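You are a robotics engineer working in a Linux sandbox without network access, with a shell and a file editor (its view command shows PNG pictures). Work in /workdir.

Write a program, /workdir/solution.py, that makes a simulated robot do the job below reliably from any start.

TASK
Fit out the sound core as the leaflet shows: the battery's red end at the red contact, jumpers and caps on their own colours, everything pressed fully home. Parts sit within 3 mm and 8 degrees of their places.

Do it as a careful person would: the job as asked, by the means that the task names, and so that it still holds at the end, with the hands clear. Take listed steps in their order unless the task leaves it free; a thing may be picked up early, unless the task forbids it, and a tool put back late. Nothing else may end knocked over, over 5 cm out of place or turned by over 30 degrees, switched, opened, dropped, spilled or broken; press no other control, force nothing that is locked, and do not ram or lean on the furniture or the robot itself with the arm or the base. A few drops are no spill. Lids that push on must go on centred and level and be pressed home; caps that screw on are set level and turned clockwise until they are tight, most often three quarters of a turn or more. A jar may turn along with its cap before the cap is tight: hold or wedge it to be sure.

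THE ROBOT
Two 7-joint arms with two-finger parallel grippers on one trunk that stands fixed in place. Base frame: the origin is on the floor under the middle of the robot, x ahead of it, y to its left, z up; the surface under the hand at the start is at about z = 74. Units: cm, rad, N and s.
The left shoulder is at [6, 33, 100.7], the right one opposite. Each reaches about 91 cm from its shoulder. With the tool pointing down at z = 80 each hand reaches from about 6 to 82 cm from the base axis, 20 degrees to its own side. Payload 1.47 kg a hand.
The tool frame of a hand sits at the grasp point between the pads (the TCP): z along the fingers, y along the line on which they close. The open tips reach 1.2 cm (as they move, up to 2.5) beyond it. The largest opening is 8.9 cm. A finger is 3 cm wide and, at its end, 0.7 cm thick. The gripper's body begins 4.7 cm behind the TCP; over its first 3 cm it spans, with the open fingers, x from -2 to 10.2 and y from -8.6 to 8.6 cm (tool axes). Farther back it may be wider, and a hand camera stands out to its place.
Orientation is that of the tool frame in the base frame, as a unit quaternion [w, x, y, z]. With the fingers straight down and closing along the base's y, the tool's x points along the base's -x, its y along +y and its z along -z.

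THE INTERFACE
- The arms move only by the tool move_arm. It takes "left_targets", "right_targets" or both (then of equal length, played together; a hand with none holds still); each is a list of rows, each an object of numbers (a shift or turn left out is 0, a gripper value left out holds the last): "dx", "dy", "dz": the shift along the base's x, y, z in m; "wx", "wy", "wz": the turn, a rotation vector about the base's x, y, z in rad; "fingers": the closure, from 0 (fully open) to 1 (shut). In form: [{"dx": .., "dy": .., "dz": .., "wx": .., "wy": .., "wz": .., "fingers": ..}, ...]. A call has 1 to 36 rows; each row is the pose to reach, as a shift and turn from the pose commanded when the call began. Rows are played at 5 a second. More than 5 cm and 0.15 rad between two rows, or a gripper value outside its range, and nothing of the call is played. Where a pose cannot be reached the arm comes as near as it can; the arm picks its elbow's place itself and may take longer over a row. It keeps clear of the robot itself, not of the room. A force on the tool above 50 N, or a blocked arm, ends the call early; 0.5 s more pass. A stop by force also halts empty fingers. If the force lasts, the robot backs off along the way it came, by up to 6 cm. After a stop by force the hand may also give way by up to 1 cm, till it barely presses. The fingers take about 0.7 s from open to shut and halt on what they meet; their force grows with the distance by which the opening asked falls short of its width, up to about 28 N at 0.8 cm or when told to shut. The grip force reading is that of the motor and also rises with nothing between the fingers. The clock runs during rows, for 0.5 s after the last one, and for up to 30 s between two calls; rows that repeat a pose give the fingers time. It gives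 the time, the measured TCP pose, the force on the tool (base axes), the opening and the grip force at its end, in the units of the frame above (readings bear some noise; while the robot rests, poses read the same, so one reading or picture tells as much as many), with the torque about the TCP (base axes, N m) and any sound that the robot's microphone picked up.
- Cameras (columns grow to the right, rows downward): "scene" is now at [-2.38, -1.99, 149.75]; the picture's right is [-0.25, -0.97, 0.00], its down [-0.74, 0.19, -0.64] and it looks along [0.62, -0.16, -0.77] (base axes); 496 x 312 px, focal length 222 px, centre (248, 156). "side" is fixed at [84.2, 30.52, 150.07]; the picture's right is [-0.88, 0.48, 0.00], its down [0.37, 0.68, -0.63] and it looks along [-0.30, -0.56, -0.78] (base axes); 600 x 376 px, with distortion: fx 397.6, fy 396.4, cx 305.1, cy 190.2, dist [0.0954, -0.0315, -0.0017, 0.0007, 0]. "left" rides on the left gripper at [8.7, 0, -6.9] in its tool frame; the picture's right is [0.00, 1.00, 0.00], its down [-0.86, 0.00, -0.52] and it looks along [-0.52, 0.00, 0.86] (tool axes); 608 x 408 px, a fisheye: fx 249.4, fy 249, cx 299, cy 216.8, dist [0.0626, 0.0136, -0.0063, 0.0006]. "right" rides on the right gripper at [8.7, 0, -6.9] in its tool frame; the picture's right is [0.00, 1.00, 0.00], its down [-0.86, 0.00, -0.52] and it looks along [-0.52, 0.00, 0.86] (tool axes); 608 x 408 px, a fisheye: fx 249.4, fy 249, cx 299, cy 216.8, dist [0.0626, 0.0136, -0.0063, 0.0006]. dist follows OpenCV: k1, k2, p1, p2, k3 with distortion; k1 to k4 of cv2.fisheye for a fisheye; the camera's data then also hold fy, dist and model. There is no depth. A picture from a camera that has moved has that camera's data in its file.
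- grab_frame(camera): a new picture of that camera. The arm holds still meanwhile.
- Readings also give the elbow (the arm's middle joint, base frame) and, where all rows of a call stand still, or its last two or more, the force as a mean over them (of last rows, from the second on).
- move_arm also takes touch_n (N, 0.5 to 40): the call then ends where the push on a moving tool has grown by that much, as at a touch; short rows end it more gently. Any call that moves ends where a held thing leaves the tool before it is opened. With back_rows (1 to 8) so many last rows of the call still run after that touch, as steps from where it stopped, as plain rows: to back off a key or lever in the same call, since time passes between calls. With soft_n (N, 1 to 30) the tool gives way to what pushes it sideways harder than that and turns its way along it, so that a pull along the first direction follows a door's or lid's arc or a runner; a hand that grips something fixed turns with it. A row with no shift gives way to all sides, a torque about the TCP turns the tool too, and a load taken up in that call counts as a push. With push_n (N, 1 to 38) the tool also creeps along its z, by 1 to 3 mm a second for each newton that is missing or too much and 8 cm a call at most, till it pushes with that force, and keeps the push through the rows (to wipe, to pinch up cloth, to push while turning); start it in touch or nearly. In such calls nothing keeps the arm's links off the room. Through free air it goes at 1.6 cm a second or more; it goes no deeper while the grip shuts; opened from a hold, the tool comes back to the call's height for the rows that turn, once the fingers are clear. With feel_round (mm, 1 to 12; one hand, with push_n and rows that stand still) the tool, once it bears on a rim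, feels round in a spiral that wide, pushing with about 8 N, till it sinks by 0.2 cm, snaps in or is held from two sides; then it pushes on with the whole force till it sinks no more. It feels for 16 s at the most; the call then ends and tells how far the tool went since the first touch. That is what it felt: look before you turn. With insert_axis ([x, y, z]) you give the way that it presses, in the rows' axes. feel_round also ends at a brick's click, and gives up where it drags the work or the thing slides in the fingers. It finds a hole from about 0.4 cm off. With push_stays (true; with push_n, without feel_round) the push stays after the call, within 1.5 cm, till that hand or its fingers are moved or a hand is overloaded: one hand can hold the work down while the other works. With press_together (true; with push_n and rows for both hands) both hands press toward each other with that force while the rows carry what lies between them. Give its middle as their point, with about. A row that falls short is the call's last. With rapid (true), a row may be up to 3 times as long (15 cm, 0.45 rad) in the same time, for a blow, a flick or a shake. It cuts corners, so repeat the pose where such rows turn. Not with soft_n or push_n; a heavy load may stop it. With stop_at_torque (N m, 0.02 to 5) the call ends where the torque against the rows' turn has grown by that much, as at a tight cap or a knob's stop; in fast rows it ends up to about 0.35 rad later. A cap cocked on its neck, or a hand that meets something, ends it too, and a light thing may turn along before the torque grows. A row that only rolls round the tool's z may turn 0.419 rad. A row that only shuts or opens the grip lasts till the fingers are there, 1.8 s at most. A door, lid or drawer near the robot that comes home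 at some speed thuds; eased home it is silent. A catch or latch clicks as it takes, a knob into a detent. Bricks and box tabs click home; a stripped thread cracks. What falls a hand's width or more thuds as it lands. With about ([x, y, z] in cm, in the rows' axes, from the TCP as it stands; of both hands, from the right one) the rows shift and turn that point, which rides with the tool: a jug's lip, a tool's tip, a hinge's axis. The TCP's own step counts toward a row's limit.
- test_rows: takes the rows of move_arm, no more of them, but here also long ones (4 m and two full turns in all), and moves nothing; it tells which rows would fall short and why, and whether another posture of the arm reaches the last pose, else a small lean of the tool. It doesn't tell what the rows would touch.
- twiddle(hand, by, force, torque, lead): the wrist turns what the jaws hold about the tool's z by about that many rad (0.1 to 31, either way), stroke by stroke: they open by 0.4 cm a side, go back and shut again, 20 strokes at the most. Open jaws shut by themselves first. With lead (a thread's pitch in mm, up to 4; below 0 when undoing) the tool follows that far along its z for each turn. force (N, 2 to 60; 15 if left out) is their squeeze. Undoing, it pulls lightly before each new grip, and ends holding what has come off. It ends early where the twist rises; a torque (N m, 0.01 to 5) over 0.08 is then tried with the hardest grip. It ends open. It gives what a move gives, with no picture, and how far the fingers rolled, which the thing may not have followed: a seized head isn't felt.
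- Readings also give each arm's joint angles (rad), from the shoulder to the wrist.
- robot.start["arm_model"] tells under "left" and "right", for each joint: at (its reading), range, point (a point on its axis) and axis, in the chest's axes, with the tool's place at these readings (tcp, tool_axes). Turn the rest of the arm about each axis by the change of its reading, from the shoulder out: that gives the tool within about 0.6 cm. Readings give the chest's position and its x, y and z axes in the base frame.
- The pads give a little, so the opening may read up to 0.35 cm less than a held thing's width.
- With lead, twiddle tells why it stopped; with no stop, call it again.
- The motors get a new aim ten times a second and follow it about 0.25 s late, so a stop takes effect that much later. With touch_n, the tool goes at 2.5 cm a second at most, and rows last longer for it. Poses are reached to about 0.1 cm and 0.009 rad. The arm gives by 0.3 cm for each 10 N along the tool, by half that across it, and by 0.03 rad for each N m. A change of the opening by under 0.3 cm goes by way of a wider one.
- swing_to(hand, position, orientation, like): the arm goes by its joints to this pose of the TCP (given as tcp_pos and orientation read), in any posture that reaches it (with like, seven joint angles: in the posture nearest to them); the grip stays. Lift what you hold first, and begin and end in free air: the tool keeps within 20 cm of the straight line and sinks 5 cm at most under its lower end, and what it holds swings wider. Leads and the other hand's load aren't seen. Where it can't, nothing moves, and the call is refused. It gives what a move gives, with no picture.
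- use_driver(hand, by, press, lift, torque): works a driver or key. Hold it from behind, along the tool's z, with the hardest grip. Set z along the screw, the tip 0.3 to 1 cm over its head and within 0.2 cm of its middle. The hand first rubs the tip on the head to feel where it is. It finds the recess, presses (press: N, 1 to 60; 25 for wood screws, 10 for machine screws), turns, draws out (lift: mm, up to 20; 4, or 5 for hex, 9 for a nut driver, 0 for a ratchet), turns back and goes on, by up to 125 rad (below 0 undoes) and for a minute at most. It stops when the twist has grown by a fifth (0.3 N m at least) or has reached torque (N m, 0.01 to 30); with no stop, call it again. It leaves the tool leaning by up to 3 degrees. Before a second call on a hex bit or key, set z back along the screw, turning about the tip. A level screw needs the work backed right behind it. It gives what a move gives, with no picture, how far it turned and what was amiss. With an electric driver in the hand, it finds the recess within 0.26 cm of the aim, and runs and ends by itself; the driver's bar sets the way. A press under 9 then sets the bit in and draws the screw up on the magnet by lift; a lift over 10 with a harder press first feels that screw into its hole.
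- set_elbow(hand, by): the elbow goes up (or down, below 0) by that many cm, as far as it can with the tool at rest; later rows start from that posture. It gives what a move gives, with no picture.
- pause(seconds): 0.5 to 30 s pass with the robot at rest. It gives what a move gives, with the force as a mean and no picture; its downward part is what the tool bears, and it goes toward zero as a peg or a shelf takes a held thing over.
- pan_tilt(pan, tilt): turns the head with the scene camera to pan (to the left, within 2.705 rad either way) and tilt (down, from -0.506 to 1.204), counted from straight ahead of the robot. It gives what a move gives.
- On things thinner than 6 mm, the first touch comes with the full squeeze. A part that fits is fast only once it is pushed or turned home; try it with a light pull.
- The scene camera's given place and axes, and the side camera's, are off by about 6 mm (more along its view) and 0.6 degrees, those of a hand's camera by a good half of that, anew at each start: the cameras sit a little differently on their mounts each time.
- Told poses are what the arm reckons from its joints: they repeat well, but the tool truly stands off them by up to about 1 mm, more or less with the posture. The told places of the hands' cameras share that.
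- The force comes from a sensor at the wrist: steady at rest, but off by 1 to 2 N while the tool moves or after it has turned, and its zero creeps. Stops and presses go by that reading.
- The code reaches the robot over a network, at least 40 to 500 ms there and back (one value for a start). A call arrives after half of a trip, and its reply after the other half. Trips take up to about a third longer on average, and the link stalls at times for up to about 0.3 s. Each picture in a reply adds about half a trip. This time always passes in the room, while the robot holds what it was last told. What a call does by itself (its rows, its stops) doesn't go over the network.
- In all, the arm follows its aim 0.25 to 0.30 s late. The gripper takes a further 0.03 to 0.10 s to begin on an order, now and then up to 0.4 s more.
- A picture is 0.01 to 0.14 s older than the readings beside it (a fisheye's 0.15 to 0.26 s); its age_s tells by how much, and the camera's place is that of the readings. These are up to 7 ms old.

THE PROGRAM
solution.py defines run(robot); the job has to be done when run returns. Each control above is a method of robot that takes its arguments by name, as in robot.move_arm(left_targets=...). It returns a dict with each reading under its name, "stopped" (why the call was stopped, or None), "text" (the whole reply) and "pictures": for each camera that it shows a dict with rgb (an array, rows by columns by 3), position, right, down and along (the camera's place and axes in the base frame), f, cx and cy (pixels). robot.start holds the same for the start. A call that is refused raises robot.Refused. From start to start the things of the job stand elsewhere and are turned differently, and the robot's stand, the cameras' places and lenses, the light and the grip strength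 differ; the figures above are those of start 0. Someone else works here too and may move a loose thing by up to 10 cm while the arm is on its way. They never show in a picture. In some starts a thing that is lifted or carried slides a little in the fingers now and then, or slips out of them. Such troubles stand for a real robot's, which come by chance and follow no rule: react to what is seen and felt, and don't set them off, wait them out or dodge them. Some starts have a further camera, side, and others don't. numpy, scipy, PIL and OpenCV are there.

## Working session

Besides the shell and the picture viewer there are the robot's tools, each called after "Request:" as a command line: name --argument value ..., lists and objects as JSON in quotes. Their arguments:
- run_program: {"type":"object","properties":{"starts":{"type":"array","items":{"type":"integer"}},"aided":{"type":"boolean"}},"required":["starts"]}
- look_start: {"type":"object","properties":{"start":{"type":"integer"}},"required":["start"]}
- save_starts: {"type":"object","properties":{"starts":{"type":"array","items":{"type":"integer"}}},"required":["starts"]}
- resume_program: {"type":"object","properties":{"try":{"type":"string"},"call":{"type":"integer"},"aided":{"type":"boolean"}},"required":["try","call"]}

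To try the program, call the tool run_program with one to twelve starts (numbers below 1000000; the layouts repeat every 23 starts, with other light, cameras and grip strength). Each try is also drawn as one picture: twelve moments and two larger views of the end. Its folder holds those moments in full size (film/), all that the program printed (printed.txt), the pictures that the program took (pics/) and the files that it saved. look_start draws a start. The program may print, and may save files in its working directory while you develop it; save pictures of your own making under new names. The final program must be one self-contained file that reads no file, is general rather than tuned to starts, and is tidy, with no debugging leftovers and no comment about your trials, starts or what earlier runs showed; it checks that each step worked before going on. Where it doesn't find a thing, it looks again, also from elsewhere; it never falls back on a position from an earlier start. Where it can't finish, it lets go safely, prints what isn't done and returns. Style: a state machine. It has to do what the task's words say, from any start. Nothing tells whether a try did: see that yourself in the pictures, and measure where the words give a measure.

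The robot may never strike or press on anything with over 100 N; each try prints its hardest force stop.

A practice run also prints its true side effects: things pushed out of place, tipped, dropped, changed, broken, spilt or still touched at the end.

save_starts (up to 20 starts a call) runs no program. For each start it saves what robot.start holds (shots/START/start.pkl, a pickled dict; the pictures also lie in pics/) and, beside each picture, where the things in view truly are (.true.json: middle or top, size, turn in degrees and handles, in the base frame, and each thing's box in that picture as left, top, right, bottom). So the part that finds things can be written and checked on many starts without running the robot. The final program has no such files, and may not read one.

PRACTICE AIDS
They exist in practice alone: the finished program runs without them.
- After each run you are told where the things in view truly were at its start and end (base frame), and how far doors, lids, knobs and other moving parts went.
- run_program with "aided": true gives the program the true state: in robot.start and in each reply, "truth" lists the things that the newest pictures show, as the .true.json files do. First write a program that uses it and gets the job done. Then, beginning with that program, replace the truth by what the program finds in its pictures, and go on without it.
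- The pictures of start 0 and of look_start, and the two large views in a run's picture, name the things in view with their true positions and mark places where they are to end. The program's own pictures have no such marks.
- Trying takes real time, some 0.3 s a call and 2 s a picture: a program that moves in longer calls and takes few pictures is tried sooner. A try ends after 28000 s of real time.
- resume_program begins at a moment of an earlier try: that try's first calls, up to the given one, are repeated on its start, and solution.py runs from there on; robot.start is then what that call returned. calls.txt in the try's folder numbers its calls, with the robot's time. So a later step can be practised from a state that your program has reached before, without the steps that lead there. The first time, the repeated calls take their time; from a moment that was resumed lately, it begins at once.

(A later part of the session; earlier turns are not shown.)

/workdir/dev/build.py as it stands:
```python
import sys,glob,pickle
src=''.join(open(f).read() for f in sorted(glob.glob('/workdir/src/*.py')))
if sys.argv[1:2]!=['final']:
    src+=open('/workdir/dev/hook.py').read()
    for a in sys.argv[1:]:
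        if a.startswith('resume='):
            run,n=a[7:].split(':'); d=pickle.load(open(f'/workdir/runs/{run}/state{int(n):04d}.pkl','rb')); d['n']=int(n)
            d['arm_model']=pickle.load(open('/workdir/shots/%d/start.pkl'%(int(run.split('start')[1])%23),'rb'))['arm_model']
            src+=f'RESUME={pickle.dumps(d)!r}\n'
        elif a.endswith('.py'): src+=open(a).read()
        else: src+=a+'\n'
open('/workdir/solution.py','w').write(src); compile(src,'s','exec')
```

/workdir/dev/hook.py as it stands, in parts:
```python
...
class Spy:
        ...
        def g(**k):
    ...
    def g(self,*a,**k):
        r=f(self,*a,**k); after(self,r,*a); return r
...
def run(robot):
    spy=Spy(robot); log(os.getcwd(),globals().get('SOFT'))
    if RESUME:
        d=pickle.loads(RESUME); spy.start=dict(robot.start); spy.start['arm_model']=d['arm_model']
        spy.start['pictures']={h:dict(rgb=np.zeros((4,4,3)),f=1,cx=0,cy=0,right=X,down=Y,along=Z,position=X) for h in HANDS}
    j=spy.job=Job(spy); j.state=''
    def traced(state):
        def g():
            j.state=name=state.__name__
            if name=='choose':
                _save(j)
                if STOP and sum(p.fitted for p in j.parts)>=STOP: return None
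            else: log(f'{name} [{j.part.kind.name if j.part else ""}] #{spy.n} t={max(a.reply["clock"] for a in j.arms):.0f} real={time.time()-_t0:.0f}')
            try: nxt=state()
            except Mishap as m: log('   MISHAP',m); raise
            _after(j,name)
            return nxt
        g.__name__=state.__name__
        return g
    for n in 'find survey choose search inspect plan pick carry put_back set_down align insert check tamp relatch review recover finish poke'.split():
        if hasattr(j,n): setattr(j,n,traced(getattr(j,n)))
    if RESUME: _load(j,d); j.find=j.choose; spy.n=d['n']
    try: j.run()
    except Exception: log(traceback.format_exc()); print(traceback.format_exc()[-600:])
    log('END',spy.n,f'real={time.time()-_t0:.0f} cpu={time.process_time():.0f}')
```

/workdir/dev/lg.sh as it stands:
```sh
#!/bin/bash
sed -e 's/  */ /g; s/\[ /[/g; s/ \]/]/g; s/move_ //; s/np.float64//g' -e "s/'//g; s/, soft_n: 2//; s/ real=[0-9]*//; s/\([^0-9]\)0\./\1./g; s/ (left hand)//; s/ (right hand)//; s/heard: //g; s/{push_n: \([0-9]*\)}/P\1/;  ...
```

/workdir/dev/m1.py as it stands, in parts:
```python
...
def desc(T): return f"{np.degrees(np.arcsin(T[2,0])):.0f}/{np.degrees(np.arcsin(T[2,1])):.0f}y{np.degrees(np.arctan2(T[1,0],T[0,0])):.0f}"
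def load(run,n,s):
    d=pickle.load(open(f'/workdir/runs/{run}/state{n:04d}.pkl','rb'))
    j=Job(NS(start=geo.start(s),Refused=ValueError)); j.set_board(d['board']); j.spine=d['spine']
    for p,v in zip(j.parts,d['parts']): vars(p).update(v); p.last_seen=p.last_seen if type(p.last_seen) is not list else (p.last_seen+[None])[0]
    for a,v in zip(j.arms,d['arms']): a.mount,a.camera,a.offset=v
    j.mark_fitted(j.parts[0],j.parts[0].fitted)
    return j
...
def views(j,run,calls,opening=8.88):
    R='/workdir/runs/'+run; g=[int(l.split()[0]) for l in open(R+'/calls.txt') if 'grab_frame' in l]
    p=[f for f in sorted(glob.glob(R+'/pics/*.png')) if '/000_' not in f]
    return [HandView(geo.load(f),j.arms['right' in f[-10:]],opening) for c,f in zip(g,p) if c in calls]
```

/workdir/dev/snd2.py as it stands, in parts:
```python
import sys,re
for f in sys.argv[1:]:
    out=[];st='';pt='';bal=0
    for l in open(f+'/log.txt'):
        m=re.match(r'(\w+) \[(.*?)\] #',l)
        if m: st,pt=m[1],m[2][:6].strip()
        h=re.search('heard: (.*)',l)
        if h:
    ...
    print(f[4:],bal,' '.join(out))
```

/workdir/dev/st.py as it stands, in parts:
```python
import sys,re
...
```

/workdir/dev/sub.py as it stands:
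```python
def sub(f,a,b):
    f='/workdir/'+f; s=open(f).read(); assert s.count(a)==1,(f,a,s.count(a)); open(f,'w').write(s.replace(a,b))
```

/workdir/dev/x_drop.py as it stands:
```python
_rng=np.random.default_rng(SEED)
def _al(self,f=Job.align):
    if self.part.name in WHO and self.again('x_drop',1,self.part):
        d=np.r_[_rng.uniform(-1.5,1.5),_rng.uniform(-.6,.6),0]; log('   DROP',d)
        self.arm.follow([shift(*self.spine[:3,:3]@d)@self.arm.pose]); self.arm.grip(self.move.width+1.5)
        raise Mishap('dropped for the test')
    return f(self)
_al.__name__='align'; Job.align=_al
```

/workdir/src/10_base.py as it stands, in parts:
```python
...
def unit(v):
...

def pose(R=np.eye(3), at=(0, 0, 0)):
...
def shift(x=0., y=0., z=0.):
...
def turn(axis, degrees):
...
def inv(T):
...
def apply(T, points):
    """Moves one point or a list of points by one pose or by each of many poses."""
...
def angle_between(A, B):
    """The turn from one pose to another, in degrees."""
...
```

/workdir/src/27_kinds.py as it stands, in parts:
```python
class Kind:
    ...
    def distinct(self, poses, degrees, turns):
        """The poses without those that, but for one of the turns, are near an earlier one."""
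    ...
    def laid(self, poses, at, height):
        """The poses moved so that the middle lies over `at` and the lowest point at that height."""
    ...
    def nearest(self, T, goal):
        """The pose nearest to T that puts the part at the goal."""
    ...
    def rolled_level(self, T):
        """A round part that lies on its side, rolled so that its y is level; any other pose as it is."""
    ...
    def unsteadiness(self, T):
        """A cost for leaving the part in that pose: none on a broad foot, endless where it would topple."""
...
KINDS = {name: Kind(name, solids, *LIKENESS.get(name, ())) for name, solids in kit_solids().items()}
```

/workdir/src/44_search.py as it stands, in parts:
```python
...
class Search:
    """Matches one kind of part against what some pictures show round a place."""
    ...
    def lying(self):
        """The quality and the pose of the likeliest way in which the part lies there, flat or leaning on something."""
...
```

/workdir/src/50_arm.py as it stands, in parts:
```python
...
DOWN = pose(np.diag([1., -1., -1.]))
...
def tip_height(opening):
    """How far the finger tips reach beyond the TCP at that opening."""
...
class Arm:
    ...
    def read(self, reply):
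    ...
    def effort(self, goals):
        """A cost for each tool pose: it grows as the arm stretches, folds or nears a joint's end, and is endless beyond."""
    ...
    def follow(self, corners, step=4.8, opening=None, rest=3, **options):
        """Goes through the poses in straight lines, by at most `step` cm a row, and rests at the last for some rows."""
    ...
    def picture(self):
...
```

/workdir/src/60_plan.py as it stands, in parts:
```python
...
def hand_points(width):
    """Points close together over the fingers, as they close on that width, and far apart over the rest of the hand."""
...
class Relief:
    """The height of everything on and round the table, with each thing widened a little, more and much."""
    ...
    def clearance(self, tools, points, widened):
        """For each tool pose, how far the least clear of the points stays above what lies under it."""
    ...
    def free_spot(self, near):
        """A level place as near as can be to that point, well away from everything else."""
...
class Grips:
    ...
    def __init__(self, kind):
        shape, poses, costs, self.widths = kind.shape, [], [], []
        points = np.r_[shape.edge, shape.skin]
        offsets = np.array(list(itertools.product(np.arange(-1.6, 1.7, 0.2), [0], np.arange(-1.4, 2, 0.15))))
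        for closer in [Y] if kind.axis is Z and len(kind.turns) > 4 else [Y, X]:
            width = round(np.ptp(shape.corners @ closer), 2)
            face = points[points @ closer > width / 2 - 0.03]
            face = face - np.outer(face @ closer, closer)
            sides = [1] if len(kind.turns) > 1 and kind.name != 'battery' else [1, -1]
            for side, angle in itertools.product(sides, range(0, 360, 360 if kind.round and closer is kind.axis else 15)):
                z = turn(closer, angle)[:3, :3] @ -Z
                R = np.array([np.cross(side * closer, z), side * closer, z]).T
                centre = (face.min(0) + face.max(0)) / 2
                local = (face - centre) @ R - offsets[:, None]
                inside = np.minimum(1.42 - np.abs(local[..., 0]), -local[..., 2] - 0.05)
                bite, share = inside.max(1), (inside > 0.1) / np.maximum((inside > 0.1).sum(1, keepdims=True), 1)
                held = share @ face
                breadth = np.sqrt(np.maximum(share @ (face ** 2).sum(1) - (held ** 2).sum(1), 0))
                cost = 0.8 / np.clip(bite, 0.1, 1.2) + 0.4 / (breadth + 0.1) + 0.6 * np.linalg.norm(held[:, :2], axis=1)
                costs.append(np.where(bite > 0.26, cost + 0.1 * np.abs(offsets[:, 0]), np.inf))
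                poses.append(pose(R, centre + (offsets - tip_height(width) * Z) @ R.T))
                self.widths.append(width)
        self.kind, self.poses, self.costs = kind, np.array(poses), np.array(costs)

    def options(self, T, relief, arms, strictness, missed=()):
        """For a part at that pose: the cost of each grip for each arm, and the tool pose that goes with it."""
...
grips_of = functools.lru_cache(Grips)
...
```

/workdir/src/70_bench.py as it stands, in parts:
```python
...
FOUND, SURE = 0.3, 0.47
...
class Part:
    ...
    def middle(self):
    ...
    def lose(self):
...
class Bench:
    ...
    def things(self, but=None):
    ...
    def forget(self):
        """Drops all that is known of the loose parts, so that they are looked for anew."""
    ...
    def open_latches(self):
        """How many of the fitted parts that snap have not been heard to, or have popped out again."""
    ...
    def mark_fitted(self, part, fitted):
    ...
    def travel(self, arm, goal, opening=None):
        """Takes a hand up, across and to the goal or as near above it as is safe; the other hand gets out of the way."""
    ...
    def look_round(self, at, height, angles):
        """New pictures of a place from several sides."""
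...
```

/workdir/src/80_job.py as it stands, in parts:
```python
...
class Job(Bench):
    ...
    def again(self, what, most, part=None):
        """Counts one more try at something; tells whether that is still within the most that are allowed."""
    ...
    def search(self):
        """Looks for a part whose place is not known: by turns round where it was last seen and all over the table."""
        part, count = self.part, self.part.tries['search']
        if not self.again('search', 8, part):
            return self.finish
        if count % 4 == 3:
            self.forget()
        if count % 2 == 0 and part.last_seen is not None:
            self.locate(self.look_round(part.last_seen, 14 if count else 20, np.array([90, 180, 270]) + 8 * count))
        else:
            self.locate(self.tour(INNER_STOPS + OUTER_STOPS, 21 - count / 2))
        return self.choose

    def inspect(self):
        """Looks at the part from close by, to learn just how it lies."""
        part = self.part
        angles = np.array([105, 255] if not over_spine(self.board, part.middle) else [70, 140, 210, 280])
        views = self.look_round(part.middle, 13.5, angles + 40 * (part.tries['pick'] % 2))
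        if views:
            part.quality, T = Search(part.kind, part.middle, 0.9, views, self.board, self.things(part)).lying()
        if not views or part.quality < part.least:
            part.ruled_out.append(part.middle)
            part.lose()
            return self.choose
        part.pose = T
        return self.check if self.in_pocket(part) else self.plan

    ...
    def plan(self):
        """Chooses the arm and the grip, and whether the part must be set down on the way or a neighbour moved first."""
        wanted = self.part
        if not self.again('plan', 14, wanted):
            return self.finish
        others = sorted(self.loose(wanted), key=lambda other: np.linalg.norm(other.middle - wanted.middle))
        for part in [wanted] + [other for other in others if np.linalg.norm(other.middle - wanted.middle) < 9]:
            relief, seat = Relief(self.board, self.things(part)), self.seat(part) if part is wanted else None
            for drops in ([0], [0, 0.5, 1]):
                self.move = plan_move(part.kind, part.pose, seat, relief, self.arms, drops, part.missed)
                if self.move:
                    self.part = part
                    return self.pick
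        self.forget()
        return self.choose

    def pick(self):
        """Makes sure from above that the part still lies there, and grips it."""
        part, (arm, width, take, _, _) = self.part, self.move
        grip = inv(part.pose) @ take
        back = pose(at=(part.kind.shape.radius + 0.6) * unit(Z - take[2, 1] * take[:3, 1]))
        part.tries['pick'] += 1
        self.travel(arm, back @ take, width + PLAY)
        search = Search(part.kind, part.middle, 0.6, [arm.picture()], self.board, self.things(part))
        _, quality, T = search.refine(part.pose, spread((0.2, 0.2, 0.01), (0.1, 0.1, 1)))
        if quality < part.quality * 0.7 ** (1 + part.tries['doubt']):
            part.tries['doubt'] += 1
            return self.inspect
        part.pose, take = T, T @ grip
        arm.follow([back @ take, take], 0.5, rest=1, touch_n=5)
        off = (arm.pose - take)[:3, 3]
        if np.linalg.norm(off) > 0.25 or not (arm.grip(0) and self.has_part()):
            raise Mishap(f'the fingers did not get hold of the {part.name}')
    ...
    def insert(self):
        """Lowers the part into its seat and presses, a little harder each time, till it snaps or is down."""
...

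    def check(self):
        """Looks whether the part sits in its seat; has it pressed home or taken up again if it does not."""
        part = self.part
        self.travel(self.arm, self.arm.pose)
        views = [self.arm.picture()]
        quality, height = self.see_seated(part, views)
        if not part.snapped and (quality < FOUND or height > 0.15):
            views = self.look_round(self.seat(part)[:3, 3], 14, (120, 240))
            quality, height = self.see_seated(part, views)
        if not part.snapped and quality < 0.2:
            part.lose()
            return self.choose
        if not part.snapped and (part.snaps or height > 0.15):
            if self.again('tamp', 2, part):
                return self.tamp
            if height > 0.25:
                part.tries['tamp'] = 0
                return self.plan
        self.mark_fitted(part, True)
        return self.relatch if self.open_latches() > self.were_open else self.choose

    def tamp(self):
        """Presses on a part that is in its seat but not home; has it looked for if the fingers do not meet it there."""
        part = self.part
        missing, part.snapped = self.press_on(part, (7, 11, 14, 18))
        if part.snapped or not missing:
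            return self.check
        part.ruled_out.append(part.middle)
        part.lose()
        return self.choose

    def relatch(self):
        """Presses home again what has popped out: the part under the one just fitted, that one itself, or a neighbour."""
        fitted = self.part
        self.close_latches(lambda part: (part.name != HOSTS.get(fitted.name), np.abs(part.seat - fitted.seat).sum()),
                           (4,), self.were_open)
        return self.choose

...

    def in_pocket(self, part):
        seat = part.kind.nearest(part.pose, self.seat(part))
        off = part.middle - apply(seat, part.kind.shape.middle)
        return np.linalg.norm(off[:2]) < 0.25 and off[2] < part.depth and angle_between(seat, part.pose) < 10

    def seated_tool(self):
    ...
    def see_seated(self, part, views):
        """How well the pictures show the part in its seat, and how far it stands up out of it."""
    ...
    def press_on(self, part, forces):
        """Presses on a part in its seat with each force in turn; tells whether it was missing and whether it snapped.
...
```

Request:
run_program --starts '[5,7]' --aided true

```text
start 5: the program ran to its end; ended at 1809 s after 829 calls; force stops 0; side effects: none; picture: runs/025_start5/film.png
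truly, at the start (base frame, cm): speaker middle [69.6, 12.4, 76.4], turned 158.0 degrees; lens block middle [50.9, -30.6, 75.3], turned 54.0 degrees; copper light module middle [49.0, -43.5, 75.2], turned -100.0 degrees; purple crystal middle [53.9, -20.5, 76.4], turned 52.0 degrees; crystal cage middle [67.0, -37.6, 77.0], turned 7.0 degrees; green battery middle [64.3, 4.7, 76.0], turned 125.0 degrees; battery clip middle [73.4, 23.3, 75.1], turned 82.0 degrees; battery clip middle [50.4, -8.0, 75.1], turned -26.0 degrees; sound card middle [77.3, -16.2, 76.0], turned 12.0 degrees; red jumper middle [69.8, 22.0, 74.6], turned -91.0 degrees; white jumper middle [70.5, 0.0, 76.1], turned -167.0 degrees; cutoff pin middle [77.1, 2.9, 76.1], turned 153.0 degrees; switch block middle [55.8, -4.2, 76.2], turned -72.0 degrees; orange button cap middle [55.9, -36.9, 75.7], turned 59.0 degrees; blue button cap middle [61.5, -38.7, 75.7], turned 155.0 degrees; core spine middle [65.8, -15.2, 76.2], turned -90.0 degrees
truly, at the end (base frame, cm): speaker middle [65.9, -1.3, 77.0], turned 90.0 degrees; lens block middle [50.9, -30.6, 75.3], turned 54.0 degrees; copper light module middle [49.0, -43.5, 75.2], turned -100.0 degrees; purple crystal middle [66.3, -23.4, 77.0], turned 140.0 degrees; crystal cage middle [67.0, -37.6, 77.0], turned 7.0 degrees; green battery middle [65.9, -6.0, 76.6], turned -90.0 degrees; battery clip middle [65.9, -4.1, 76.8], turned 89.0 degrees; battery clip middle [65.9, -7.9, 76.8], turned 90.0 degrees; sound card middle [65.9, -12.6, 76.7], turned -90.0 degrees; red jumper middle [65.9, -11.2, 78.0], turned -89.0 degrees; white jumper middle [65.9, -14.0, 78.0], turned 89.0 degrees; cutoff pin middle [65.9, -16.4, 77.1], turned 161.0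 degrees; switch block middle [65.8, -19.8, 76.9], turned -90.0 degrees; orange button cap middle [65.8, -18.7, 77.9], turned -129.0 degrees; blue button cap middle [65.8, -20.9, 77.9], turned 126.0 degrees
Mishap: the right hand did not get to its goal (stopped in row 14 (right hand): the held thing left the tool; the commanded pose is now the measured one).
Mishap: dropped for the test.
Mishap: dropped for the test.
Mishap: the white jumper has slid in the fingers.
Mishap: dropped for the test.
Mishap: dropped for the test.
Mishap: dropped for the test.
Mishap: dropped for the test.
Not done: the crystal is not fitted.
Not done: the light module is not fitted.
Not done: the lens is not fitted.
Not done: the cage is not fitted.

start 7: the program ran to its end; ended at 1684 s after 764 calls; force stops 0; side effects: none; picture: runs/025_start7/film.png
truly, at the start (base frame, cm): speaker middle [65.9, 27.6, 75.3], turned 104.0 degrees; lens block middle [54.3, -48.5, 75.3], turned -168.0 degrees; copper light module middle [60.6, -46.7, 75.2], turned -175.0 degrees; purple crystal middle [65.0, -27.2, 76.4], turned 43.0 degrees; crystal cage middle [73.5, -45.8, 75.9], turned -157.0 degrees; green battery middle [46.8, 8.8, 74.9], turned 75.0 degrees; battery clip middle [68.8, 16.0, 76.2], turned 70.0 degrees; battery clip middle [63.8, 8.5, 76.2], turned -141.0 degrees; sound card middle [61.0, -36.2, 76.0], turned 0.0 degrees; red jumper middle [70.4, 4.7, 76.1], turned 77.0 degrees; white jumper middle [72.4, -6.6, 76.1], turned -148.0 degrees; cutoff pin middle [75.1, -30.3, 75.0], turned 148.0 degrees; switch block middle [45.3, -2.7, 75.1], turned 120.0 degrees; orange button cap middle [56.8, -29.1, 75.7], turned -80.0 degrees; blue button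 cap middle [48.9, -39.2, 75.7], turned -11.0 degrees; core spine middle [60.8, -10.2, 76.2], turned -90.0 degrees
truly, at the end (base frame, cm): speaker middle [60.9, 3.6, 77.0], turned 90.0 degrees; lens block middle [54.3, -48.5, 75.3], turned -168.0 degrees; copper light module middle [60.6, -46.7, 75.2], turned -175.0 degrees; purple crystal middle [65.0, -27.2, 76.4], turned 43.0 degrees; crystal cage middle [73.5, -45.8, 75.9], turned -157.0 degrees; green battery middle [60.9, -1.0, 76.6], turned -90.0 degrees; battery clip middle [60.9, -2.9, 76.8], turned -91.0 degrees; battery clip middle [60.9, 0.9, 76.8], turned 90.0 degrees; sound card middle [60.9, -7.6, 76.6], turned -90.0 degrees; red jumper middle [60.9, -6.2, 78.0], turned 89.0 degrees; white jumper middle [60.9, -9.0, 78.0], turned 89.0 degrees; cutoff pin middle [60.9, -11.4, 77.0], turned -142.0 degrees; switch block middle [60.9, -14.8, 76.9], turned -90.0 degrees; orange button cap middle [60.9, -13.7, 77.9], turned -159.0 degrees; blue button cap middle [76.2, -0.6, 74.8], turned -10.0 degrees
Mishap: dropped for the test.
Mishap: the left hand did not get to its goal (stopped in row 3 (left hand): the held thing left the tool; the commanded pose is now the measured one).
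Mishap: the switch block has slid in the fingers.
Mishap: dropped for the test.
Mishap: dropped for the test.
Mishap: dropped for the test.
Mishap: dropped for the test.
Not done: the blue cap is not fitted.
Not done: the crystal is not fitted.
Not done: the light module is not fitted.
Not done: the lens is not fitted.
Not done: the cage is not fitted.
Not done: a part has not snapped home.
```

```bash
cd /workdir/runs; python ../dev/st.py 025_start5 025_start7 | cut -c1-1500; bash ../dev/lg.sh 025_start5/log.txt | awk '/align .crystal/{f=1} f' | grep -vE "swing|^ *$| G F| T[45] F|spine a" | head -40 | cut -c1-150
```

```text
025_start5 !#116 move_ {} F o 0.0  STOP stopped in row 14 (right hand): the held t !the right hand did not get to its clip:recove#116 search#126 !dropped for the test sound:recove#157 search#168 inspec#174 red ju:set_do#221 inspec#223 !dropped for the test white:recove#255 search#265 set_do#279 inspec#281 !the white jumper has slid in the  recove#296 put_ba#297 set_do#299 inspec#301 inspec#311 !dropped for the test cutoff:recove#340 search#351 inspec#357 set_do#369 inspec#371 inspec#381 set_do#397 inspec#399 !dropped for the test orange:recove#433 search#443 set_do#457 inspec#459 set_do#475 inspec#477 !dropped for the test blue c:recove#514 search#524 POP relatc#552 !dropped for the test crysta:recove#567 search#577 search#587 search#639 search#650 search#700 search#709 search#764 search#773 search#828 finish#828 END 829 real=2678 cpu=370
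025_start7 !dropped for the test sound:recove#125 tamp#136 tamp#159 relatc#183 !#191 move_ {} F o 2.92 rel 0.1d STOP stopped in row 3 (left hand): the !the left hand did not get to its  recove#191 switch:search#191 !the switch block has slid in the  recove#210 put_ba#211 set_do#214 inspec#216 white:inspec#256 !dropped for the test recove#273 search#283 set_do#295 inspec#297 cutoff:search#319 inspec#325 !dropped for the test recove#338 search#349 inspec#357 set_do#371 inspec#373 set_do#385 inspec#387 !dropped for the test orange:recove#424 search#434 set_do#447 inspec#449 set_do#465 inspec#467 blue c:inspec#500 !dropped for the test recove#515 search#525 search#531 search#581 search#588 search#642 search#651 search#701 search#707 search#763 finish#763 END 764 real=2455 cpu=287
align [crystal] #565 t=1324
 DROP [.19 -.42 .]
 MISHAP dropped for the test
recover [crystal] #567 t=1326
check [crystal] #569 t=1329
 #571 seated q.14 h.14 true [-.36 .51 -.07] 140.0 64
 #577 seated q.14 h.41 true [-.35 .5 -.03] 140.0 64
search [crystal] #577 t=1343
 q [.58] missing []
plan [crystal] #587 t=1371
search [crystal] #587 t=1371
 q [.69, .6, .65, .58] missing []
plan [crystal] #639 t=1451
search [crystal] #639 t=1451
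 q [.57, .58, .68, .55] missing []
plan [crystal] #650 t=1485
search [crystal] #650 t=1485
 q [.69, .61, .65, .59] missing []
plan [crystal] #700 t=1561
search [crystal] #700 t=1561
 q [.6, .59, .68, .58] missing []
plan [crystal] #709 t=1593
search [crystal] #709 t=1593
 q [.68, .61, .65, .57] missing []
plan [crystal] #764 t=1679
search [crystal] #764 t=1679
 q [.59, .61, .7, .56] missing []
plan [crystal] #773 t=1710
search [crystal] #773 t=1710
 q [.68, .62, .64, .55] missing []
plan [crystal] #828 t=1797
search [crystal] #828 t=1797
 q [] missing [crystal, light module, lens, cage]
finish [crystal] #828 t=1797
END 829 cpu=370
```

```bash
cd /workdir/runs; bash ../dev/lg.sh 025_start7/log.txt | awk '/align .blue cap/{f=1} f' | grep -vE "swing|^ *$| G F| T[45] F|spine a" | head -50 | cut -c1-150; python ../dev/snd2.py 025_start7
```

```text
align [blue cap] #513 t=1212
 DROP [-.68 .19 .]
 MISHAP dropped for the test
recover [blue cap] #515 t=1214
check [blue cap] #517 t=1217
 #519 seated q.10 h1.18
 #525 seated q-.01 h-.06
search [blue cap] #525 t=1231
 q [.68] missing []
plan [blue cap] #531 t=1242
search [blue cap] #531 t=1242
 q [.71, .64, .72, .68, .73] missing []
plan [blue cap] #581 t=1314
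search [blue cap] #581 t=1314
 q [.77, .74] missing [light module, lens, cage]
plan [blue cap] #588 t=1347
search [blue cap] #588 t=1347
 q [.71, .65, .73, .67, .72] missing []
plan [blue cap] #642 t=1425
search [blue cap] #642 t=1425
 q [.73, .73] missing [light module, lens, cage]
plan [blue cap] #651 t=1458
search [blue cap] #651 t=1458
 q [.71, .66, .73, .67, .71] missing []
plan [blue cap] #701 t=1532
search [blue cap] #701 t=1532
 q [.73, .74] missing [light module, lens, cage]
plan [blue cap] #707 t=1563
search [blue cap] #707 t=1563
 q [.71, .67, .72, .68, .71] missing []
plan [blue cap] #763 t=1658
search [blue cap] #763 t=1658
 q [] missing [blue cap, crystal, light module, lens, cage]
finish [blue cap] #763 t=1658
END 764 cpu=287
start7 8 batter:P13@-.07=S clip:T3@.02=S clip:T3@-.00=S switch:T3@.05=S red ju:T3@.00=S white:T3@.13=S cutoff:P11@.09=S orange:P11@.16=S
```

```bash
cd /workdir/runs; p(){ bash ../dev/lg.sh $1/log.txt | awk -v a=$2 -v b=$3 '{if(match($0,/#[0-9]+/)){n=substr($0,RSTART+1,RLENGTH-1)+0}; if(n>=a&&n<=b)print substr($0,1,120)}' | grep -v "swing\|spine a"; }; p 025_start7 125 192
```

```text
 #125 G F [. -.1 -.4] o 3.83 
 MISHAP dropped for the test
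recover [sound card] #125 t=277
 #126 G F [.2 -.1 -.3] o .0 
 #127 G F [.2 -.1 -.4] o 3.01 
check [sound card] #127 t=280
 #129 seated q.37 h.76 true [-.48 -.05 .26] -91.0 6
 #136 seated q.20 h.13 true [-.52 -.04 .24] -91.0 6
tamp [sound card] #136 t=300
 press_on sound card -2.59
 #140 T3 F [.2 . -.5] o 3.01 rel [.01 .02 -.1] .3d 
 #141 G F [-.7 -.6 .1] o 2.39 rel [.02 -.01 -.09] .2d 
 #142 P7 F [-1.8 .1 6.1] o 2.39 rel [.04 -.01 -.11] .0d 
 #143 P11 F [-2.3 .3 10.5] o 2.39 rel [.08 . -.15] .2d 
 #144 P14 F [-2.4 .2 13.8] o 2.39 rel [.1 . -.15] .1d 
 #145 P18 F [-2.1 .4 17.9] o 2.39 rel [.16 . -.13] .0d 
 #146 G F [-.2 -.2 -.2] o 2.92 rel [.15 -.01 -.09] .2d 
 SHORT [-.42 .28 -1.6] [.6 .3 .1] [.45 .95 .33 1.11 -.29 1.14 -.8] []
check [sound card] #149 t=332
 #151 seated q.42 h.74 true [-.36 . .25] -90.0 6
 #159 seated q.24 h-.04 true [-.4 -.08 .24] -90.0 6
tamp [sound card] #159 t=354
 press_on sound card -2.59
 #164 T3 F [-.1 -.1 .1] o 2.95 rel [-.02 -.05 -.17] .2d 
 #165 G F [-.3 .4 .6] o 2.39 rel [-.01 -.05 -.14] .2d 
 #166 P7 F [-.7 .1 6.4] o 2.39 rel [.03 . -.16] .2d 
 #167 P11 F [-1.1 . 9.5] o 2.39 rel [.08 .01 -.15] .4d 
 #168 P14 F [-1.5 .4 14.2] o 2.39 rel [.12 .02 -.16] .5d 
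 #169 P18 F [-1.4 .2 17.1] o 2.39 rel [.15 .05 -.18] .4d 
 #170 G F [-.1 .1 -.4] o 2.92 rel [.15 .03 -.23] .4d 
check [sound card] #173 t=387
 #175 seated q.43 h.61 true [-.27 .03 .25] -90.0 6
 #183 seated q.32 h-.07 true [-.34 -.08 .27] -90.0 6
relatch [sound card] #183 t=410
 press_on sound card -2.59
 #187 T3 F [.1 -.1 .1] o 3.01 rel [.02 .01 -.13] .2d 
 #188 G F [-2.5 -.7 .8] o 2.39 rel [.05 -.05 -.1] .2d 
 #189 P4 F [.3 -1. 3.] o 2.39 rel [. -.07 -.11] .2d 
 #190 G F [-.4 1.8 .] o 3.04 rel [-.02 -.09 -.37] .3d 
 #191 G F [-1. .1 .9] o 2.92 rel [.24 -.1 1.19] .1d STOP stopped in row 3: the held thing left the tool; the commanded p
 MISHAP the left hand did not get to its goal (stopped in row 3: the held thing left the tool; the commanded pose is now
recover [sound card] #191 t=434
search [switch block] #191 t=434
```

```bash
cd /workdir/dev; export OMP_NUM_THREADS=1 OPENBLAS_NUM_THREADS=1; cat > m5.py <<'E'
from m1 import *
import warnings; warnings.simplefilter('ignore')
for run,n,s,i in (('025_start5',587,5,11),('025_start7',531,7,10)):
    j=load(run,n,s); p=j.parts[i]; k=p.kind; g=grips_of(k); relief=Relief(j.board,j.things(p))
    print(p.name,apply(inv(j.spine),p.middle),'axis',(inv(j.spine)@p.pose)[:3,2],desc(k.rolled_level(p.pose)))
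    take=g.options(p.pose,relief,j.arms,.5)[0]+g.costs; print(' finite takes',np.isfinite(take).sum(),take.min())
    parts=k.rolled_level(p.pose)@k.turns; M=parts[:,None]@g.poses[np.arange(len(g.poses)),g.costs.argmin(1)]
    up=(M[...,2,2]<-.38)&(np.abs(M[...,2,1])<(.1 if k.round else .7))&(M[...,2,0]>-.7)
    for jj,a in np.argwhere(up)[:40]:
        us=np.flatnonzero(np.isfinite(g.costs[a])); T=parts[jj]@g.poses[a,us]; f,b=hand_points(g.widths[a])
        t,w=relief.clearance(T,f,0),relief.clearance(T,b,2)
        print('  ',desc(M[jj,a]),[round(float(np.maximum(x.effort(M[jj,a][None]),x.effort(shift(z=6.5)@M[jj,a][None]))[0]),1) for x in j.arms],'tight %.2f wide %.1f'%(t.max(),w.max()))
E
python m5.py
```

```text
Traceback (most recent call last):
  File "/workdir/dev/m5.py", line 5, in <module>
    print(p.name,apply(inv(j.spine),p.middle),'axis',(inv(j.spine)@p.pose)[:3,2],desc(k.rolled_level(p.pose)))
                                    ^^^^^^^^
  File "/workdir/src/70_bench.py", line 26, in middle
    return apply(self.pose, self.kind.shape.middle)
  File "/workdir/src/10_base.py", line 50, in apply
    moved = points @ np.swapaxes(T[..., :3, :3], -1, -2)
                                 ~^^^^^^^^^^^^^
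TypeError: 'NoneType' object is not subscriptable
```

```bash
cd /workdir/dev; export OMP_NUM_THREADS=1 OPENBLAS_NUM_THREADS=1; python - <<'E'
s=open('m5.py').read()
s=s.replace("p=j.parts[i]; k=p.kind;","p=j.parts[i]; k=p.kind; V=views(j,run,range(n-9,n+1)); p.pose=Search(k,p.last_seen,1,V,j.board,j.things(p)).lying()[1];")
open('m5.py','w').write(s)
E
python m5.py
```

```text
crystal [8.192 0.511 1.933] axis [-0.619  0.619  0.484] -37/39y110
 finite takes 0 inf
   37/39y-70 [inf, inf] tight 0.26 wide -1.6
   -39/39y-149 [inf, 0.1] tight -0.25 wide -1.7
   -29/39y-135 [inf, 0.1] tight -0.35 wide 0.8
   -18/39y-124 [inf, 1.4] tight -0.31 wide 2.2
   -7/39y-114 [inf, inf] tight -0.23 wide 2.5
   5/39y-105 [inf, inf] tight 0.26 wide 2.6
   16/39y-95 [inf, inf] tight 0.09 wide 1.0
   27/39y-84 [inf, inf] tight 0.36 wide -0.8
   -44/12y26 [inf, inf] tight -1.06 wide 0.3
   -30/12y31 [inf, 1.1] tight -0.67 wide 1.3
   -15/12y35 [inf, 0.0] tight -0.41 wide 1.8
   -0/12y38 [inf, 0.0] tight -0.22 wide 2.3
   14/12y41 [inf, inf] tight -0.59 wide 3.5
   29/12y45 [inf, inf] tight -1.03 wide 3.4
   43/12y50 [inf, inf] tight -1.05 wide 3.5
   58/12y58 [inf, inf] tight -0.67 wide 1.9
   -37/-39y110 [inf, inf] tight 0.26 wide -2.8
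   -27/-39y96 [inf, inf] tight 0.36 wide -0.8
   -16/-39y85 [inf, inf] tight 0.09 wide 1.0
   -5/-39y75 [inf, inf] tight 0.26 wide 2.6
   7/-39y66 [inf, inf] tight -0.23 wide 2.5
   18/-39y56 [inf, 1.3] tight -0.31 wide 2.2
   29/-39y45 [inf, 0.1] tight -0.35 wide 1.3
   39/-39y31 [inf, 0.1] tight -0.25 wide -0.3
   58/-12y-162 [inf, inf] tight -1.57 wide -3.4
   -43/-12y-130 [inf, inf] tight -1.05 wide 0.3
   -29/-12y-135 [inf, inf] tight -1.03 wide 2.9
   -14/-12y-139 [inf, inf] tight -0.59 wide 3.7
   0/-12y-142 [inf, inf] tight -0.22 wide 2.3
   15/-12y-145 [inf, inf] tight -0.42 wide 1.8
   30/-12y-149 [inf, inf] tight -0.67 wide 1.3
   44/-12y-154 [inf, inf] tight -1.06 wide 0.6
blue cap [-9.689 15.293 -0.481] axis [ 0.987 -0.16   0.003] -90/0y81
 finite takes 0 inf
   -30/0y81 [inf, inf] tight 0.48 wide -5.1
   -15/0y81 [inf, inf] tight 0.53 wide -4.1
   0/0y81 [inf, inf] tight 0.50 wide -3.4
   15/0y81 [inf, inf] tight 0.53 wide -3.0
   30/0y81 [inf, 0.8] tight 0.48 wide -3.1
   45/0y81 [inf, 0.2] tight 0.43 wide -3.8
   60/0y81 [inf, 0.2] tight 0.46 wide -4.8
   -30/0y-99 [inf, 0.8] tight 0.48 wide -3.1
   -15/0y-99 [inf, inf] tight 0.53 wide -3.0
   -0/0y-99 [inf, inf] tight 0.50 wide -3.4
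   15/0y-99 [inf, inf] tight 0.53 wide -4.1
   30/0y-99 [inf, inf] tight 0.48 wide -5.1
   45/0y-99 [inf, inf] tight 0.43 wide -6.6
   60/0y-99 [inf, inf] tight 0.46 wide -8.2
```

```bash
cd /workdir; python - <<'E'
import sys; sys.path.insert(0,'dev')
from sub import sub
s=open('src/60_plan.py').read()
a=s.index("        for closer in [Y] if"); b=s.index("                R = np.array([np.cross(side")
s=s[:a]+'''        for closer in [Y, Z] if kind.axis is Z and len(kind.turns) > 4 else [Y, X]:
            width, plane = round(np.ptp(shape.corners @ closer), 2), closer * (shape.middle @ closer)
            face = min((points[side * (points - plane) @ closer > width / 2 - 0.06] for side in (1, -1)), key=len)
            face = face - np.outer(face @ closer, closer) + plane
            sides = [1] if (kind.turns[:, :3, :3] @ closer @ closer < -0.99).any() else [1, -1]
            for side, angle in itertools.product(sides, range(0, 360, 360 if kind.round and closer is kind.axis else 15)):
                z = turn(closer, angle)[:3, :3] @ -(X if closer is Z else Z)
'''+s[b:]
s=s.replace("> width / 2 - 0.06]","> width / 2 - 0.03]")
s=s.replace("points = np.r_[shape.edge, shape.skin]","points = np.r_[shape.corners, shape.edge, shape.skin]")
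s+='''

def plan_sweep(shape, T, relief, arms):
    """An arm and two tool poses between which the shut fingers push a part a little way off; None if there is no room."""
    (fingers, body), middle, heights = hand_points(0), apply(T, shape.middle), apply(T, shape.corners)[:, 2]
    steps, inward, sweeps = np.arange(-shape.radius - 2, 3 * shape.radius + 2, 0.4), unit(relief.free_spot((48, 0)) - middle), []
    for heading, aside, tilt in itertools.product(range(0, 360, 30), range(0, 360, 90), (0, 20, 40)):
        way, tool = turn(Z, heading)[:3, 0], turn(Z, heading + aside) @ turn(Y, -tilt) @ DOWN
        tips = apply(tool, fingers)
        tip = tips[tips[:, 2] < tips[:, 2].min() + 0.1].mean(0)
        tools = pose(at=np.r_[middle[:2], heights.min()] + steps[:, None] * way - tip) @ tool
        lift = max(0.2 - relief.clearance(tools, fingers, 1).min(), 0.4 - relief.clearance(tools, body, 2).min(), 0)
        if lift < 0.7 * np.ptp(heights):
            ends = shift(z=lift) @ tools[[0, np.searchsorted(steps, 1.5)]]
            sweeps += [(arm.effort(np.r_[ends, shift(z=6.5) @ ends]).max() + 2 * lift - way @ inward, arm, *ends) for arm in arms]
    cost, *sweep = min(sweeps, key=lambda item: item[0], default=[np.inf])
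    return sweep if np.isfinite(cost) else None
'''
open('src/60_plan.py','w').write(s)
sub('src/80_job.py','''                    return self.pick
        self.forget()
        return self.choose
''','''                    return self.pick
        if self.again('stuck', 1, wanted):
            self.forget()
            return self.choose
        return self.nudge

    def nudge(self):
        """Pushes a part that cannot be gripped where it lies gently aside."""
        part = self.part
        sweep = plan_sweep(part.kind.shape, part.pose, Relief(self.board, self.things(part)), self.arms)
        if sweep is None:
            self.forget()
            return self.choose
        arm, start, end = sweep
        self.travel(arm, start, 0)
        if arm.follow([start], 0.5, rest=1, touch_n=3):
            arm.follow([end], 0.4, touch_n=3)
        part.lose()
        return self.choose
''')
sub('src/80_job.py',"        if count % 2 == 0 and part.last_seen is not None:\n","        alone = sum(other.pose is None for other in self.parts) == 1\n        if count % 2 == 0 and alone and part.last_seen is not None:\n")
s=open('src/80_job.py').read()
a=s.index("    def check(self):"); b=s.index("    def relatch(self):")
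s=s[:a]+'''    def check(self):
        """Looks whether the part sits in its seat; has it pressed home or taken up again if it does not."""
        part = self.part
        self.travel(self.arm, self.arm.pose)
        quality, height = self.see_seated(part, [self.arm.picture()])
        part.snapped = part.snapped or part.snaps and self.open_latches() < 0
        if not part.snapped and (part.snaps or quality < FOUND or height > 0.15):
            views = self.look_round(self.seat(part)[:3, 3], 14, (120, 240))
            quality, height = self.see_seated(part, views)
            otherwise, T = Search(part.kind, part.middle, 0.9, views, self.board, self.things(part)).lying()
            if otherwise > max(quality + 0.05, FOUND) and not self.in_pocket(part, T):
                part.quality, part.pose = otherwise, T
                return self.plan
            if quality < 0.2:
                part.lose()
                return self.choose
            if (part.snaps or height > 0.15) and self.again('tamp', 2, part):
                return self.tamp
            if part.snaps or height > 0.25:
                part.tries['tamp'] = 0
                return self.plan
        self.mark_fitted(part, True)
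        return self.relatch if self.open_latches() > self.were_open else self.choose

    def tamp(self):
        """Presses on a part that is in its seat but not home; has it looked for if the fingers do not meet it there."""
        part = self.part
        missing, part.snapped = self.press_on(part, (7, 11, 14, 18))
        if part.snapped or not missing:
            return self.check
        part.ruled_out.append(part.middle)
        part.lose()
        return self.choose

'''+s[b:]
open('src/80_job.py','w').write(s)
sub('src/80_job.py','''    def in_pocket(self, part):
        seat = part.kind.nearest(part.pose, self.seat(part))
        off = part.middle - apply(seat, part.kind.shape.middle)
        return np.linalg.norm(off[:2]) < 0.25 and off[2] < part.depth and angle_between(seat, part.pose) < 10
''','''    def in_pocket(self, part, T):
        """Whether a part at that pose has entered its seat."""
        seat = part.kind.nearest(T, self.seat(part))
        off = apply(T, part.kind.shape.middle) - apply(seat, part.kind.shape.middle)
        return np.linalg.norm(off[:2]) < 0.25 and off[2] < part.depth and angle_between(seat, T) < 10
''')
sub('src/80_job.py',"if self.in_pocket(part) else","if self.in_pocket(part, T) else")
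sub('dev/hook.py',"inspect plan pick","inspect plan nudge pick")
E
cd dev; export OMP_NUM_THREADS=1 OPENBLAS_NUM_THREADS=1; cat > m6.py <<'E'
from m1 import *
import warnings; warnings.simplefilter('ignore')
for n,k in KINDS.items(): g=grips_of(k); print(n,{w:(g.widths.count(w),round(float(g.costs[np.array(g.widths)==w].min()),1)) for w in set(g.widths)},end='; ')
print()
for run,n,s,i in (('025_start5',587,5,11),('025_start7',531,7,10)):
    j=load(run,n,s); p=j.parts[i]; k=p.kind; V=views(j,run,range(n-9,n+1)); p.pose=Search(k,p.last_seen,1,V,j.board,j.things(p)).lying()[1]
    relief=Relief(j.board,j.things(p)); t=time.time(); sw=plan_sweep(k.shape,p.pose,relief,j.arms)
    print(p.name,apply(inv(j.spine),p.middle),sw and (sw[0].hand,desc(sw[1]),[apply(inv(j.spine)@T,[0,0,tip_height(0)]) for T in sw[1:]]),f'{time.time()-t:.0f}s')
    j.part=p; t=time.time(); print(j.plan().__name__,j.move and (j.move.width,desc(j.move.take),desc(j.move.put)),f'{time.time()-t:.0f}s')
E
python m6.py
```

```text
speaker {np.float64(1.24): (24, 1.0), np.float64(2.6): (24, 1.0)}; battery {np.float64(1.8): (24, 1.0), np.float64(6.48): (2, 1.1)}; clip {np.float64(0.99): (24, 1.0), np.float64(2.72): (24, 1.1)}; sound card {np.float64(2.36): (48, 1.0), np.float64(4.76): (48, 1.1)}; switch block {np.float64(2.2): (48, 1.0), np.float64(4.0): (48, 1.1)}; red jumper {np.float64(1.6): (24, 1.2), np.float64(1.2): (24, 1.2)}; white jumper {np.float64(1.6): (24, 1.2), np.float64(1.2): (24, 1.2)}; cutoff pin {np.float64(1.4): (24, 1.4), np.float64(2.1): (2, 2.1)}; orange cap {np.float64(1.5): (24, 1.5), np.float64(1.17): (2, 1.3)}; blue cap {np.float64(1.5): (24, 1.5), np.float64(1.17): (2, 1.3)}; crystal {np.float64(1.4): (24, 1.2), np.float64(2.58): (48, 4.7)}; light module {np.float64(2.39): (24, 1.0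), np.float64(2.04): (24, 1.0)}; lens {np.float64(1.16): (24, 1.0), np.float64(2.58): (24, 1.1)}; cage {np.float64(2.8): (24, 0.9), np.float64(3.88): (2, 1.0)}; 
crystal [8.192 0.511 1.933] ('right', '20/0y-120', [array([11.135,  2.825,  2.046]), array([ 8.558, -1.692,  2.041])]) 0s
choose None 1s
blue cap [-9.689 15.293 -0.481] ('left', '40/0y-0', [array([-6.74 , 16.444, -0.051]), array([-11.54 ,  16.441,  -0.07 ])]) 0s
pick (np.float64(1.17), '-15/0y171', '0/-0y30') 5s
```

```bash
cd /workdir; ls runs/025_start5 | grep -E "state05[67]"; sed -n '575,579p' runs/025_start5/calls.txt; python dev/build.py resume=025_start5:577 "SEED=3" dev/x_drop.py "WHO={'light module','lens','cage'}"; python -c "import runpy; runpy.run_path('solution.py')"; rm -f log.txt
```

```text
state0577.pkl
575 1341.1 s move_arm
576 1343.0 s move_arm
577 1343.1 s grab_frame
578 1346.5 s move_arm
579 1348.4 s swing_to
```

Request:
resume_program --try "025_start5" --call 576 --aided true

```text
start 5: the program ran to its end; ended at 2206 s after 374 calls; force stops 0; side effects: none; picture: runs/026_start5/film.png
truly, at the start (base frame, cm): speaker middle [69.6, 12.4, 76.4], turned 158.0 degrees; lens block middle [50.9, -30.6, 75.3], turned 54.0 degrees; copper light module middle [49.0, -43.5, 75.2], turned -100.0 degrees; purple crystal middle [53.9, -20.5, 76.4], turned 52.0 degrees; crystal cage middle [67.0, -37.6, 77.0], turned 7.0 degrees; green battery middle [64.3, 4.7, 76.0], turned 125.0 degrees; battery clip middle [73.4, 23.3, 75.1], turned 82.0 degrees; battery clip middle [50.4, -8.0, 75.1], turned -26.0 degrees; sound card middle [77.3, -16.2, 76.0], turned 12.0 degrees; red jumper middle [69.8, 22.0, 74.6], turned -91.0 degrees; white jumper middle [70.5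, 0.0, 76.1], turned -167.0 degrees; cutoff pin middle [77.1, 2.9, 76.1], turned 153.0 degrees; switch block middle [55.8, -4.2, 76.2], turned -72.0 degrees; orange button cap middle [55.9, -36.9, 75.7], turned 59.0 degrees; blue button cap middle [61.5, -38.7, 75.7], turned 155.0 degrees; core spine middle [65.8, -15.2, 76.2], turned -90.0 degrees
truly, at the end (base frame, cm): speaker middle [65.9, -1.4, 77.0], turned 90.0 degrees; lens block middle [50.9, -30.6, 75.3], turned 54.0 degrees; copper light module middle [49.0, -43.5, 75.2], turned -100.0 degrees; purple crystal middle [46.5, -3.0, 74.7], turned 151.0 degrees; crystal cage middle [67.0, -37.6, 77.0], turned 7.0 degrees; green battery middle [65.9, -6.0, 76.6], turned -90.0 degrees; battery clip middle [65.9, -4.1, 76.8], turned 89.0 degrees; battery clip middle [65.9, -7.9, 76.8], turned 90.0 degrees; sound card middle [65.8, -12.6, 76.7], turned -90.0 degrees; red jumper middle [65.8, -11.2, 78.0], turned -90.0 degrees; white jumper middle [65.8, -14.0, 78.0], turned 89.0 degrees; cutoff pin middle [65.8, -16.4, 77.1], turned 161.0 degrees; switch block middle [65.8, -19.8, 76.9], turned -91.0 degrees; orange button cap middle [65.8, -18.7, 77.9], turned -130.0 degrees; blue button cap middle [65.8, -20.9, 77.9], turned 126.0 degrees
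Not done: the crystal is not fitted.
Not done: the light module is not fitted.
Not done: the lens is not fitted.
Not done: the cage is not fitted.
```

```bash
cd /workdir/runs; bash ../dev/lg.sh 026_start5/log.txt | grep -vE "swing|^ *$| G F|spine a|hover|^(carry|pick|plan|set_down)" | head -60 | cut -c1-130
```

```text
/workdir/runs/026_start5 None
search [crystal] #577 t=1343
 q [.57] missing []
search [crystal] #587 t=1368
 q [.68, .59, .64, .57] missing []
nudge [crystal] #639 t=1444
 #641 T3 F [.4 -.8 -.2] o .0 
 #642 T3 F [. -.1 .] o .0 TOUCH
search [crystal] #642 t=1460
 q [.53] missing []
 right 1.4 -13/15y65 > 45/0y-30 False
 #658 T5 F [-.1 .2 -.2] o 1.96 
 #662 T4 F [-.1 . .8] o 1.4 TOUCH
inspect [crystal] #663 t=1519
 q [.54] [-15.56 -18.87 -.48] -90/-0y-133
 left 1.4 -30/0y-32 > 60/0y60 False
 #674 T5 F [.2 .1 .8] o 1.96 
 #679 T4 F [. . .1] o 1.4 
inspect [crystal] #680 t=1572
 q [-.09]
search [crystal] #686 t=1585
 q [.6] missing []
nudge [crystal] #692 t=1593
 #695 T3 F [-.2 . .7] o .0 TOUCH
search [crystal] #695 t=1619
 q [.64] missing []
nudge [crystal] #745 t=1685
 #748 T3 F [-.2 -.1 .7] o .0 TOUCH
search [crystal] #748 t=1723
 q [.58] missing []
nudge [crystal] #756 t=1737
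 #759 T3 F [-.2 -.1 .6] o .0 TOUCH
search [crystal] #759 t=1769
 q [.68, .6, .66, .64] missing []
nudge [crystal] #814 t=1844
 #817 T3 F [. . .4] o .0 TOUCH
search [crystal] #817 t=1886
 q [.6] missing []
nudge [crystal] #827 t=1903
 #830 T3 F [. -.2 .6] o .0 TOUCH
search [crystal] #830 t=1934
 q [.63] missing []
nudge [crystal] #880 t=2000
 #883 T3 F [-.3 .1 1.1] o .0 TOUCH
search [crystal] #883 t=2041
 q [.59] missing []
nudge [crystal] #891 t=2056
 #894 T3 F [.1 . .7] o .0 TOUCH
search [crystal] #894 t=2089
 q [.69, .63, .65, .63] missing []
nudge [crystal] #946 t=2158
 #949 T3 F [-.2 -.1 1.] o .0 TOUCH
search [crystal] #949 t=2200
 q [] missing [crystal]
finish [crystal] #949 t=2200
END 951 cpu=254
```

```bash
cd /workdir/dev; export OMP_NUM_THREADS=1 OPENBLAS_NUM_THREADS=1; ls ../runs/026_start5 | grep -E "state|ov06[5-9]" | tr '\n' ' '; head -3 ../runs/026_start5/calls.txt; tail -2 ../runs/026_start5/calls.txt; cat > m6.py <<'E'
from m1 import *
import warnings; warnings.simplefilter('ignore')
j=load('026_start5',692,5); p=j.parts[11]; k=p.kind; g=grips_of(k)
print(p.pose is None, p.missed, p.middle, desc(p.pose), p.pose[:3,2], apply(p.pose,k.shape.corners)[:,2].min(), j.board[2,3])
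relief=Relief(j.board,j.things(p)); sw=plan_sweep(k.shape,p.pose,relief,j.arms)
print(sw[0].hand,desc(sw[1]),[apply(T,[0,0,tip_height(0)]) for T in sw[1:]],[apply(T,hand_points(0)[0])[:,2].min() for T in sw[1:]])
take=g.options(p.pose,relief,j.arms,.5)[0]+g.costs; print(' finite takes',np.isfinite(take).sum(),take.min())
spot=relief.free_spot((48,0)); print(spot)
rests = k.distinct(k.rests[np.isfinite([k.unsteadiness(r) for r in k.rests])], 25, k.turns)
stages=k.laid(rests,spot,spot[2]-.1); seat=g.options(j.seat(p),relief,j.arms,3.)[0]
B=[g.options(s,relief,j.arms,.5)[0] for s in stages]; U=[g.options(shift(z=d)@stages[0],relief,j.arms,.5)[0] for d in (0,.5,1)]
for s,b in zip(stages,B): print(desc(s),k.unsteadiness(s),(take+b).min().round(1),'direct',(b+g.costs+seat).min().round(1),'up',[float((b+g.costs+c).min().round(0)) for c in U])
E
python m6.py
```

```text
ov0671_insp.jpg state0577.pkl state0587.pkl state0639.pkl state0642.pkl state0654.pkl state0663.pkl state0680.pkl state0686.pkl state0692.pkl state0695.pkl state0745.pkl state0748.pkl state0756.pkl state0759.pkl state0814.pkl state0817.pkl state0827.pkl state0830.pkl state0880.pkl state0883.pkl state0891.pkl state0894.pkl state0946.pkl state0949.pkl 1 4.3 s swing_to
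2 7.8 s swing_to
3 12.1 s move_arm
949 2201.3 s move_arm
950 2205.7 s move_arm
False [] [46.591 -2.999 74.654] 0/-90y-33 [0.539 0.842 0.   ] 73.95329722216253 75.09342202355847
left 20/0y60 [array([45.562, -4.781, 74.689]), array([48.162, -0.278, 74.689])] [np.float64(74.17627588858728), np.float64(74.17627588858728)]
 finite takes 486 6.654180580522654
[47.85  -0.202 73.972]
0/0y0 0.0 inf direct 2.8 up [2.0, 2.0, 2.0]
0/0y30 0.0 inf direct 2.8 up [2.0, 2.0, 2.0]
-90/0y0 0.0 10.5 direct inf up [inf, inf, inf]
-90/0y30 0.0 10.5 direct inf up [inf, inf, inf]
-90/0y60 0.0 10.6 direct inf up [inf, inf, inf]
-90/0y90 0.0 10.6 direct inf up [inf, inf, inf]
-90/0y120 0.0 10.6 direct inf up [inf, inf, inf]
-90/0y150 0.0 10.6 direct inf up [inf, inf, inf]
-90/0y180 0.0 10.6 direct inf up [inf, inf, inf]
nan/0y-150 0.0 10.6 direct inf up [inf, inf, inf]
-90/0y-120 0.0 10.5 direct inf up [inf, inf, inf]
-90/0y-90 0.0 10.5 direct inf up [inf, inf, inf]
-90/0y-60 0.0 10.5 direct inf up [inf, inf, inf]
-90/0y-30 0.0 10.5 direct inf up [inf, inf, inf]
```

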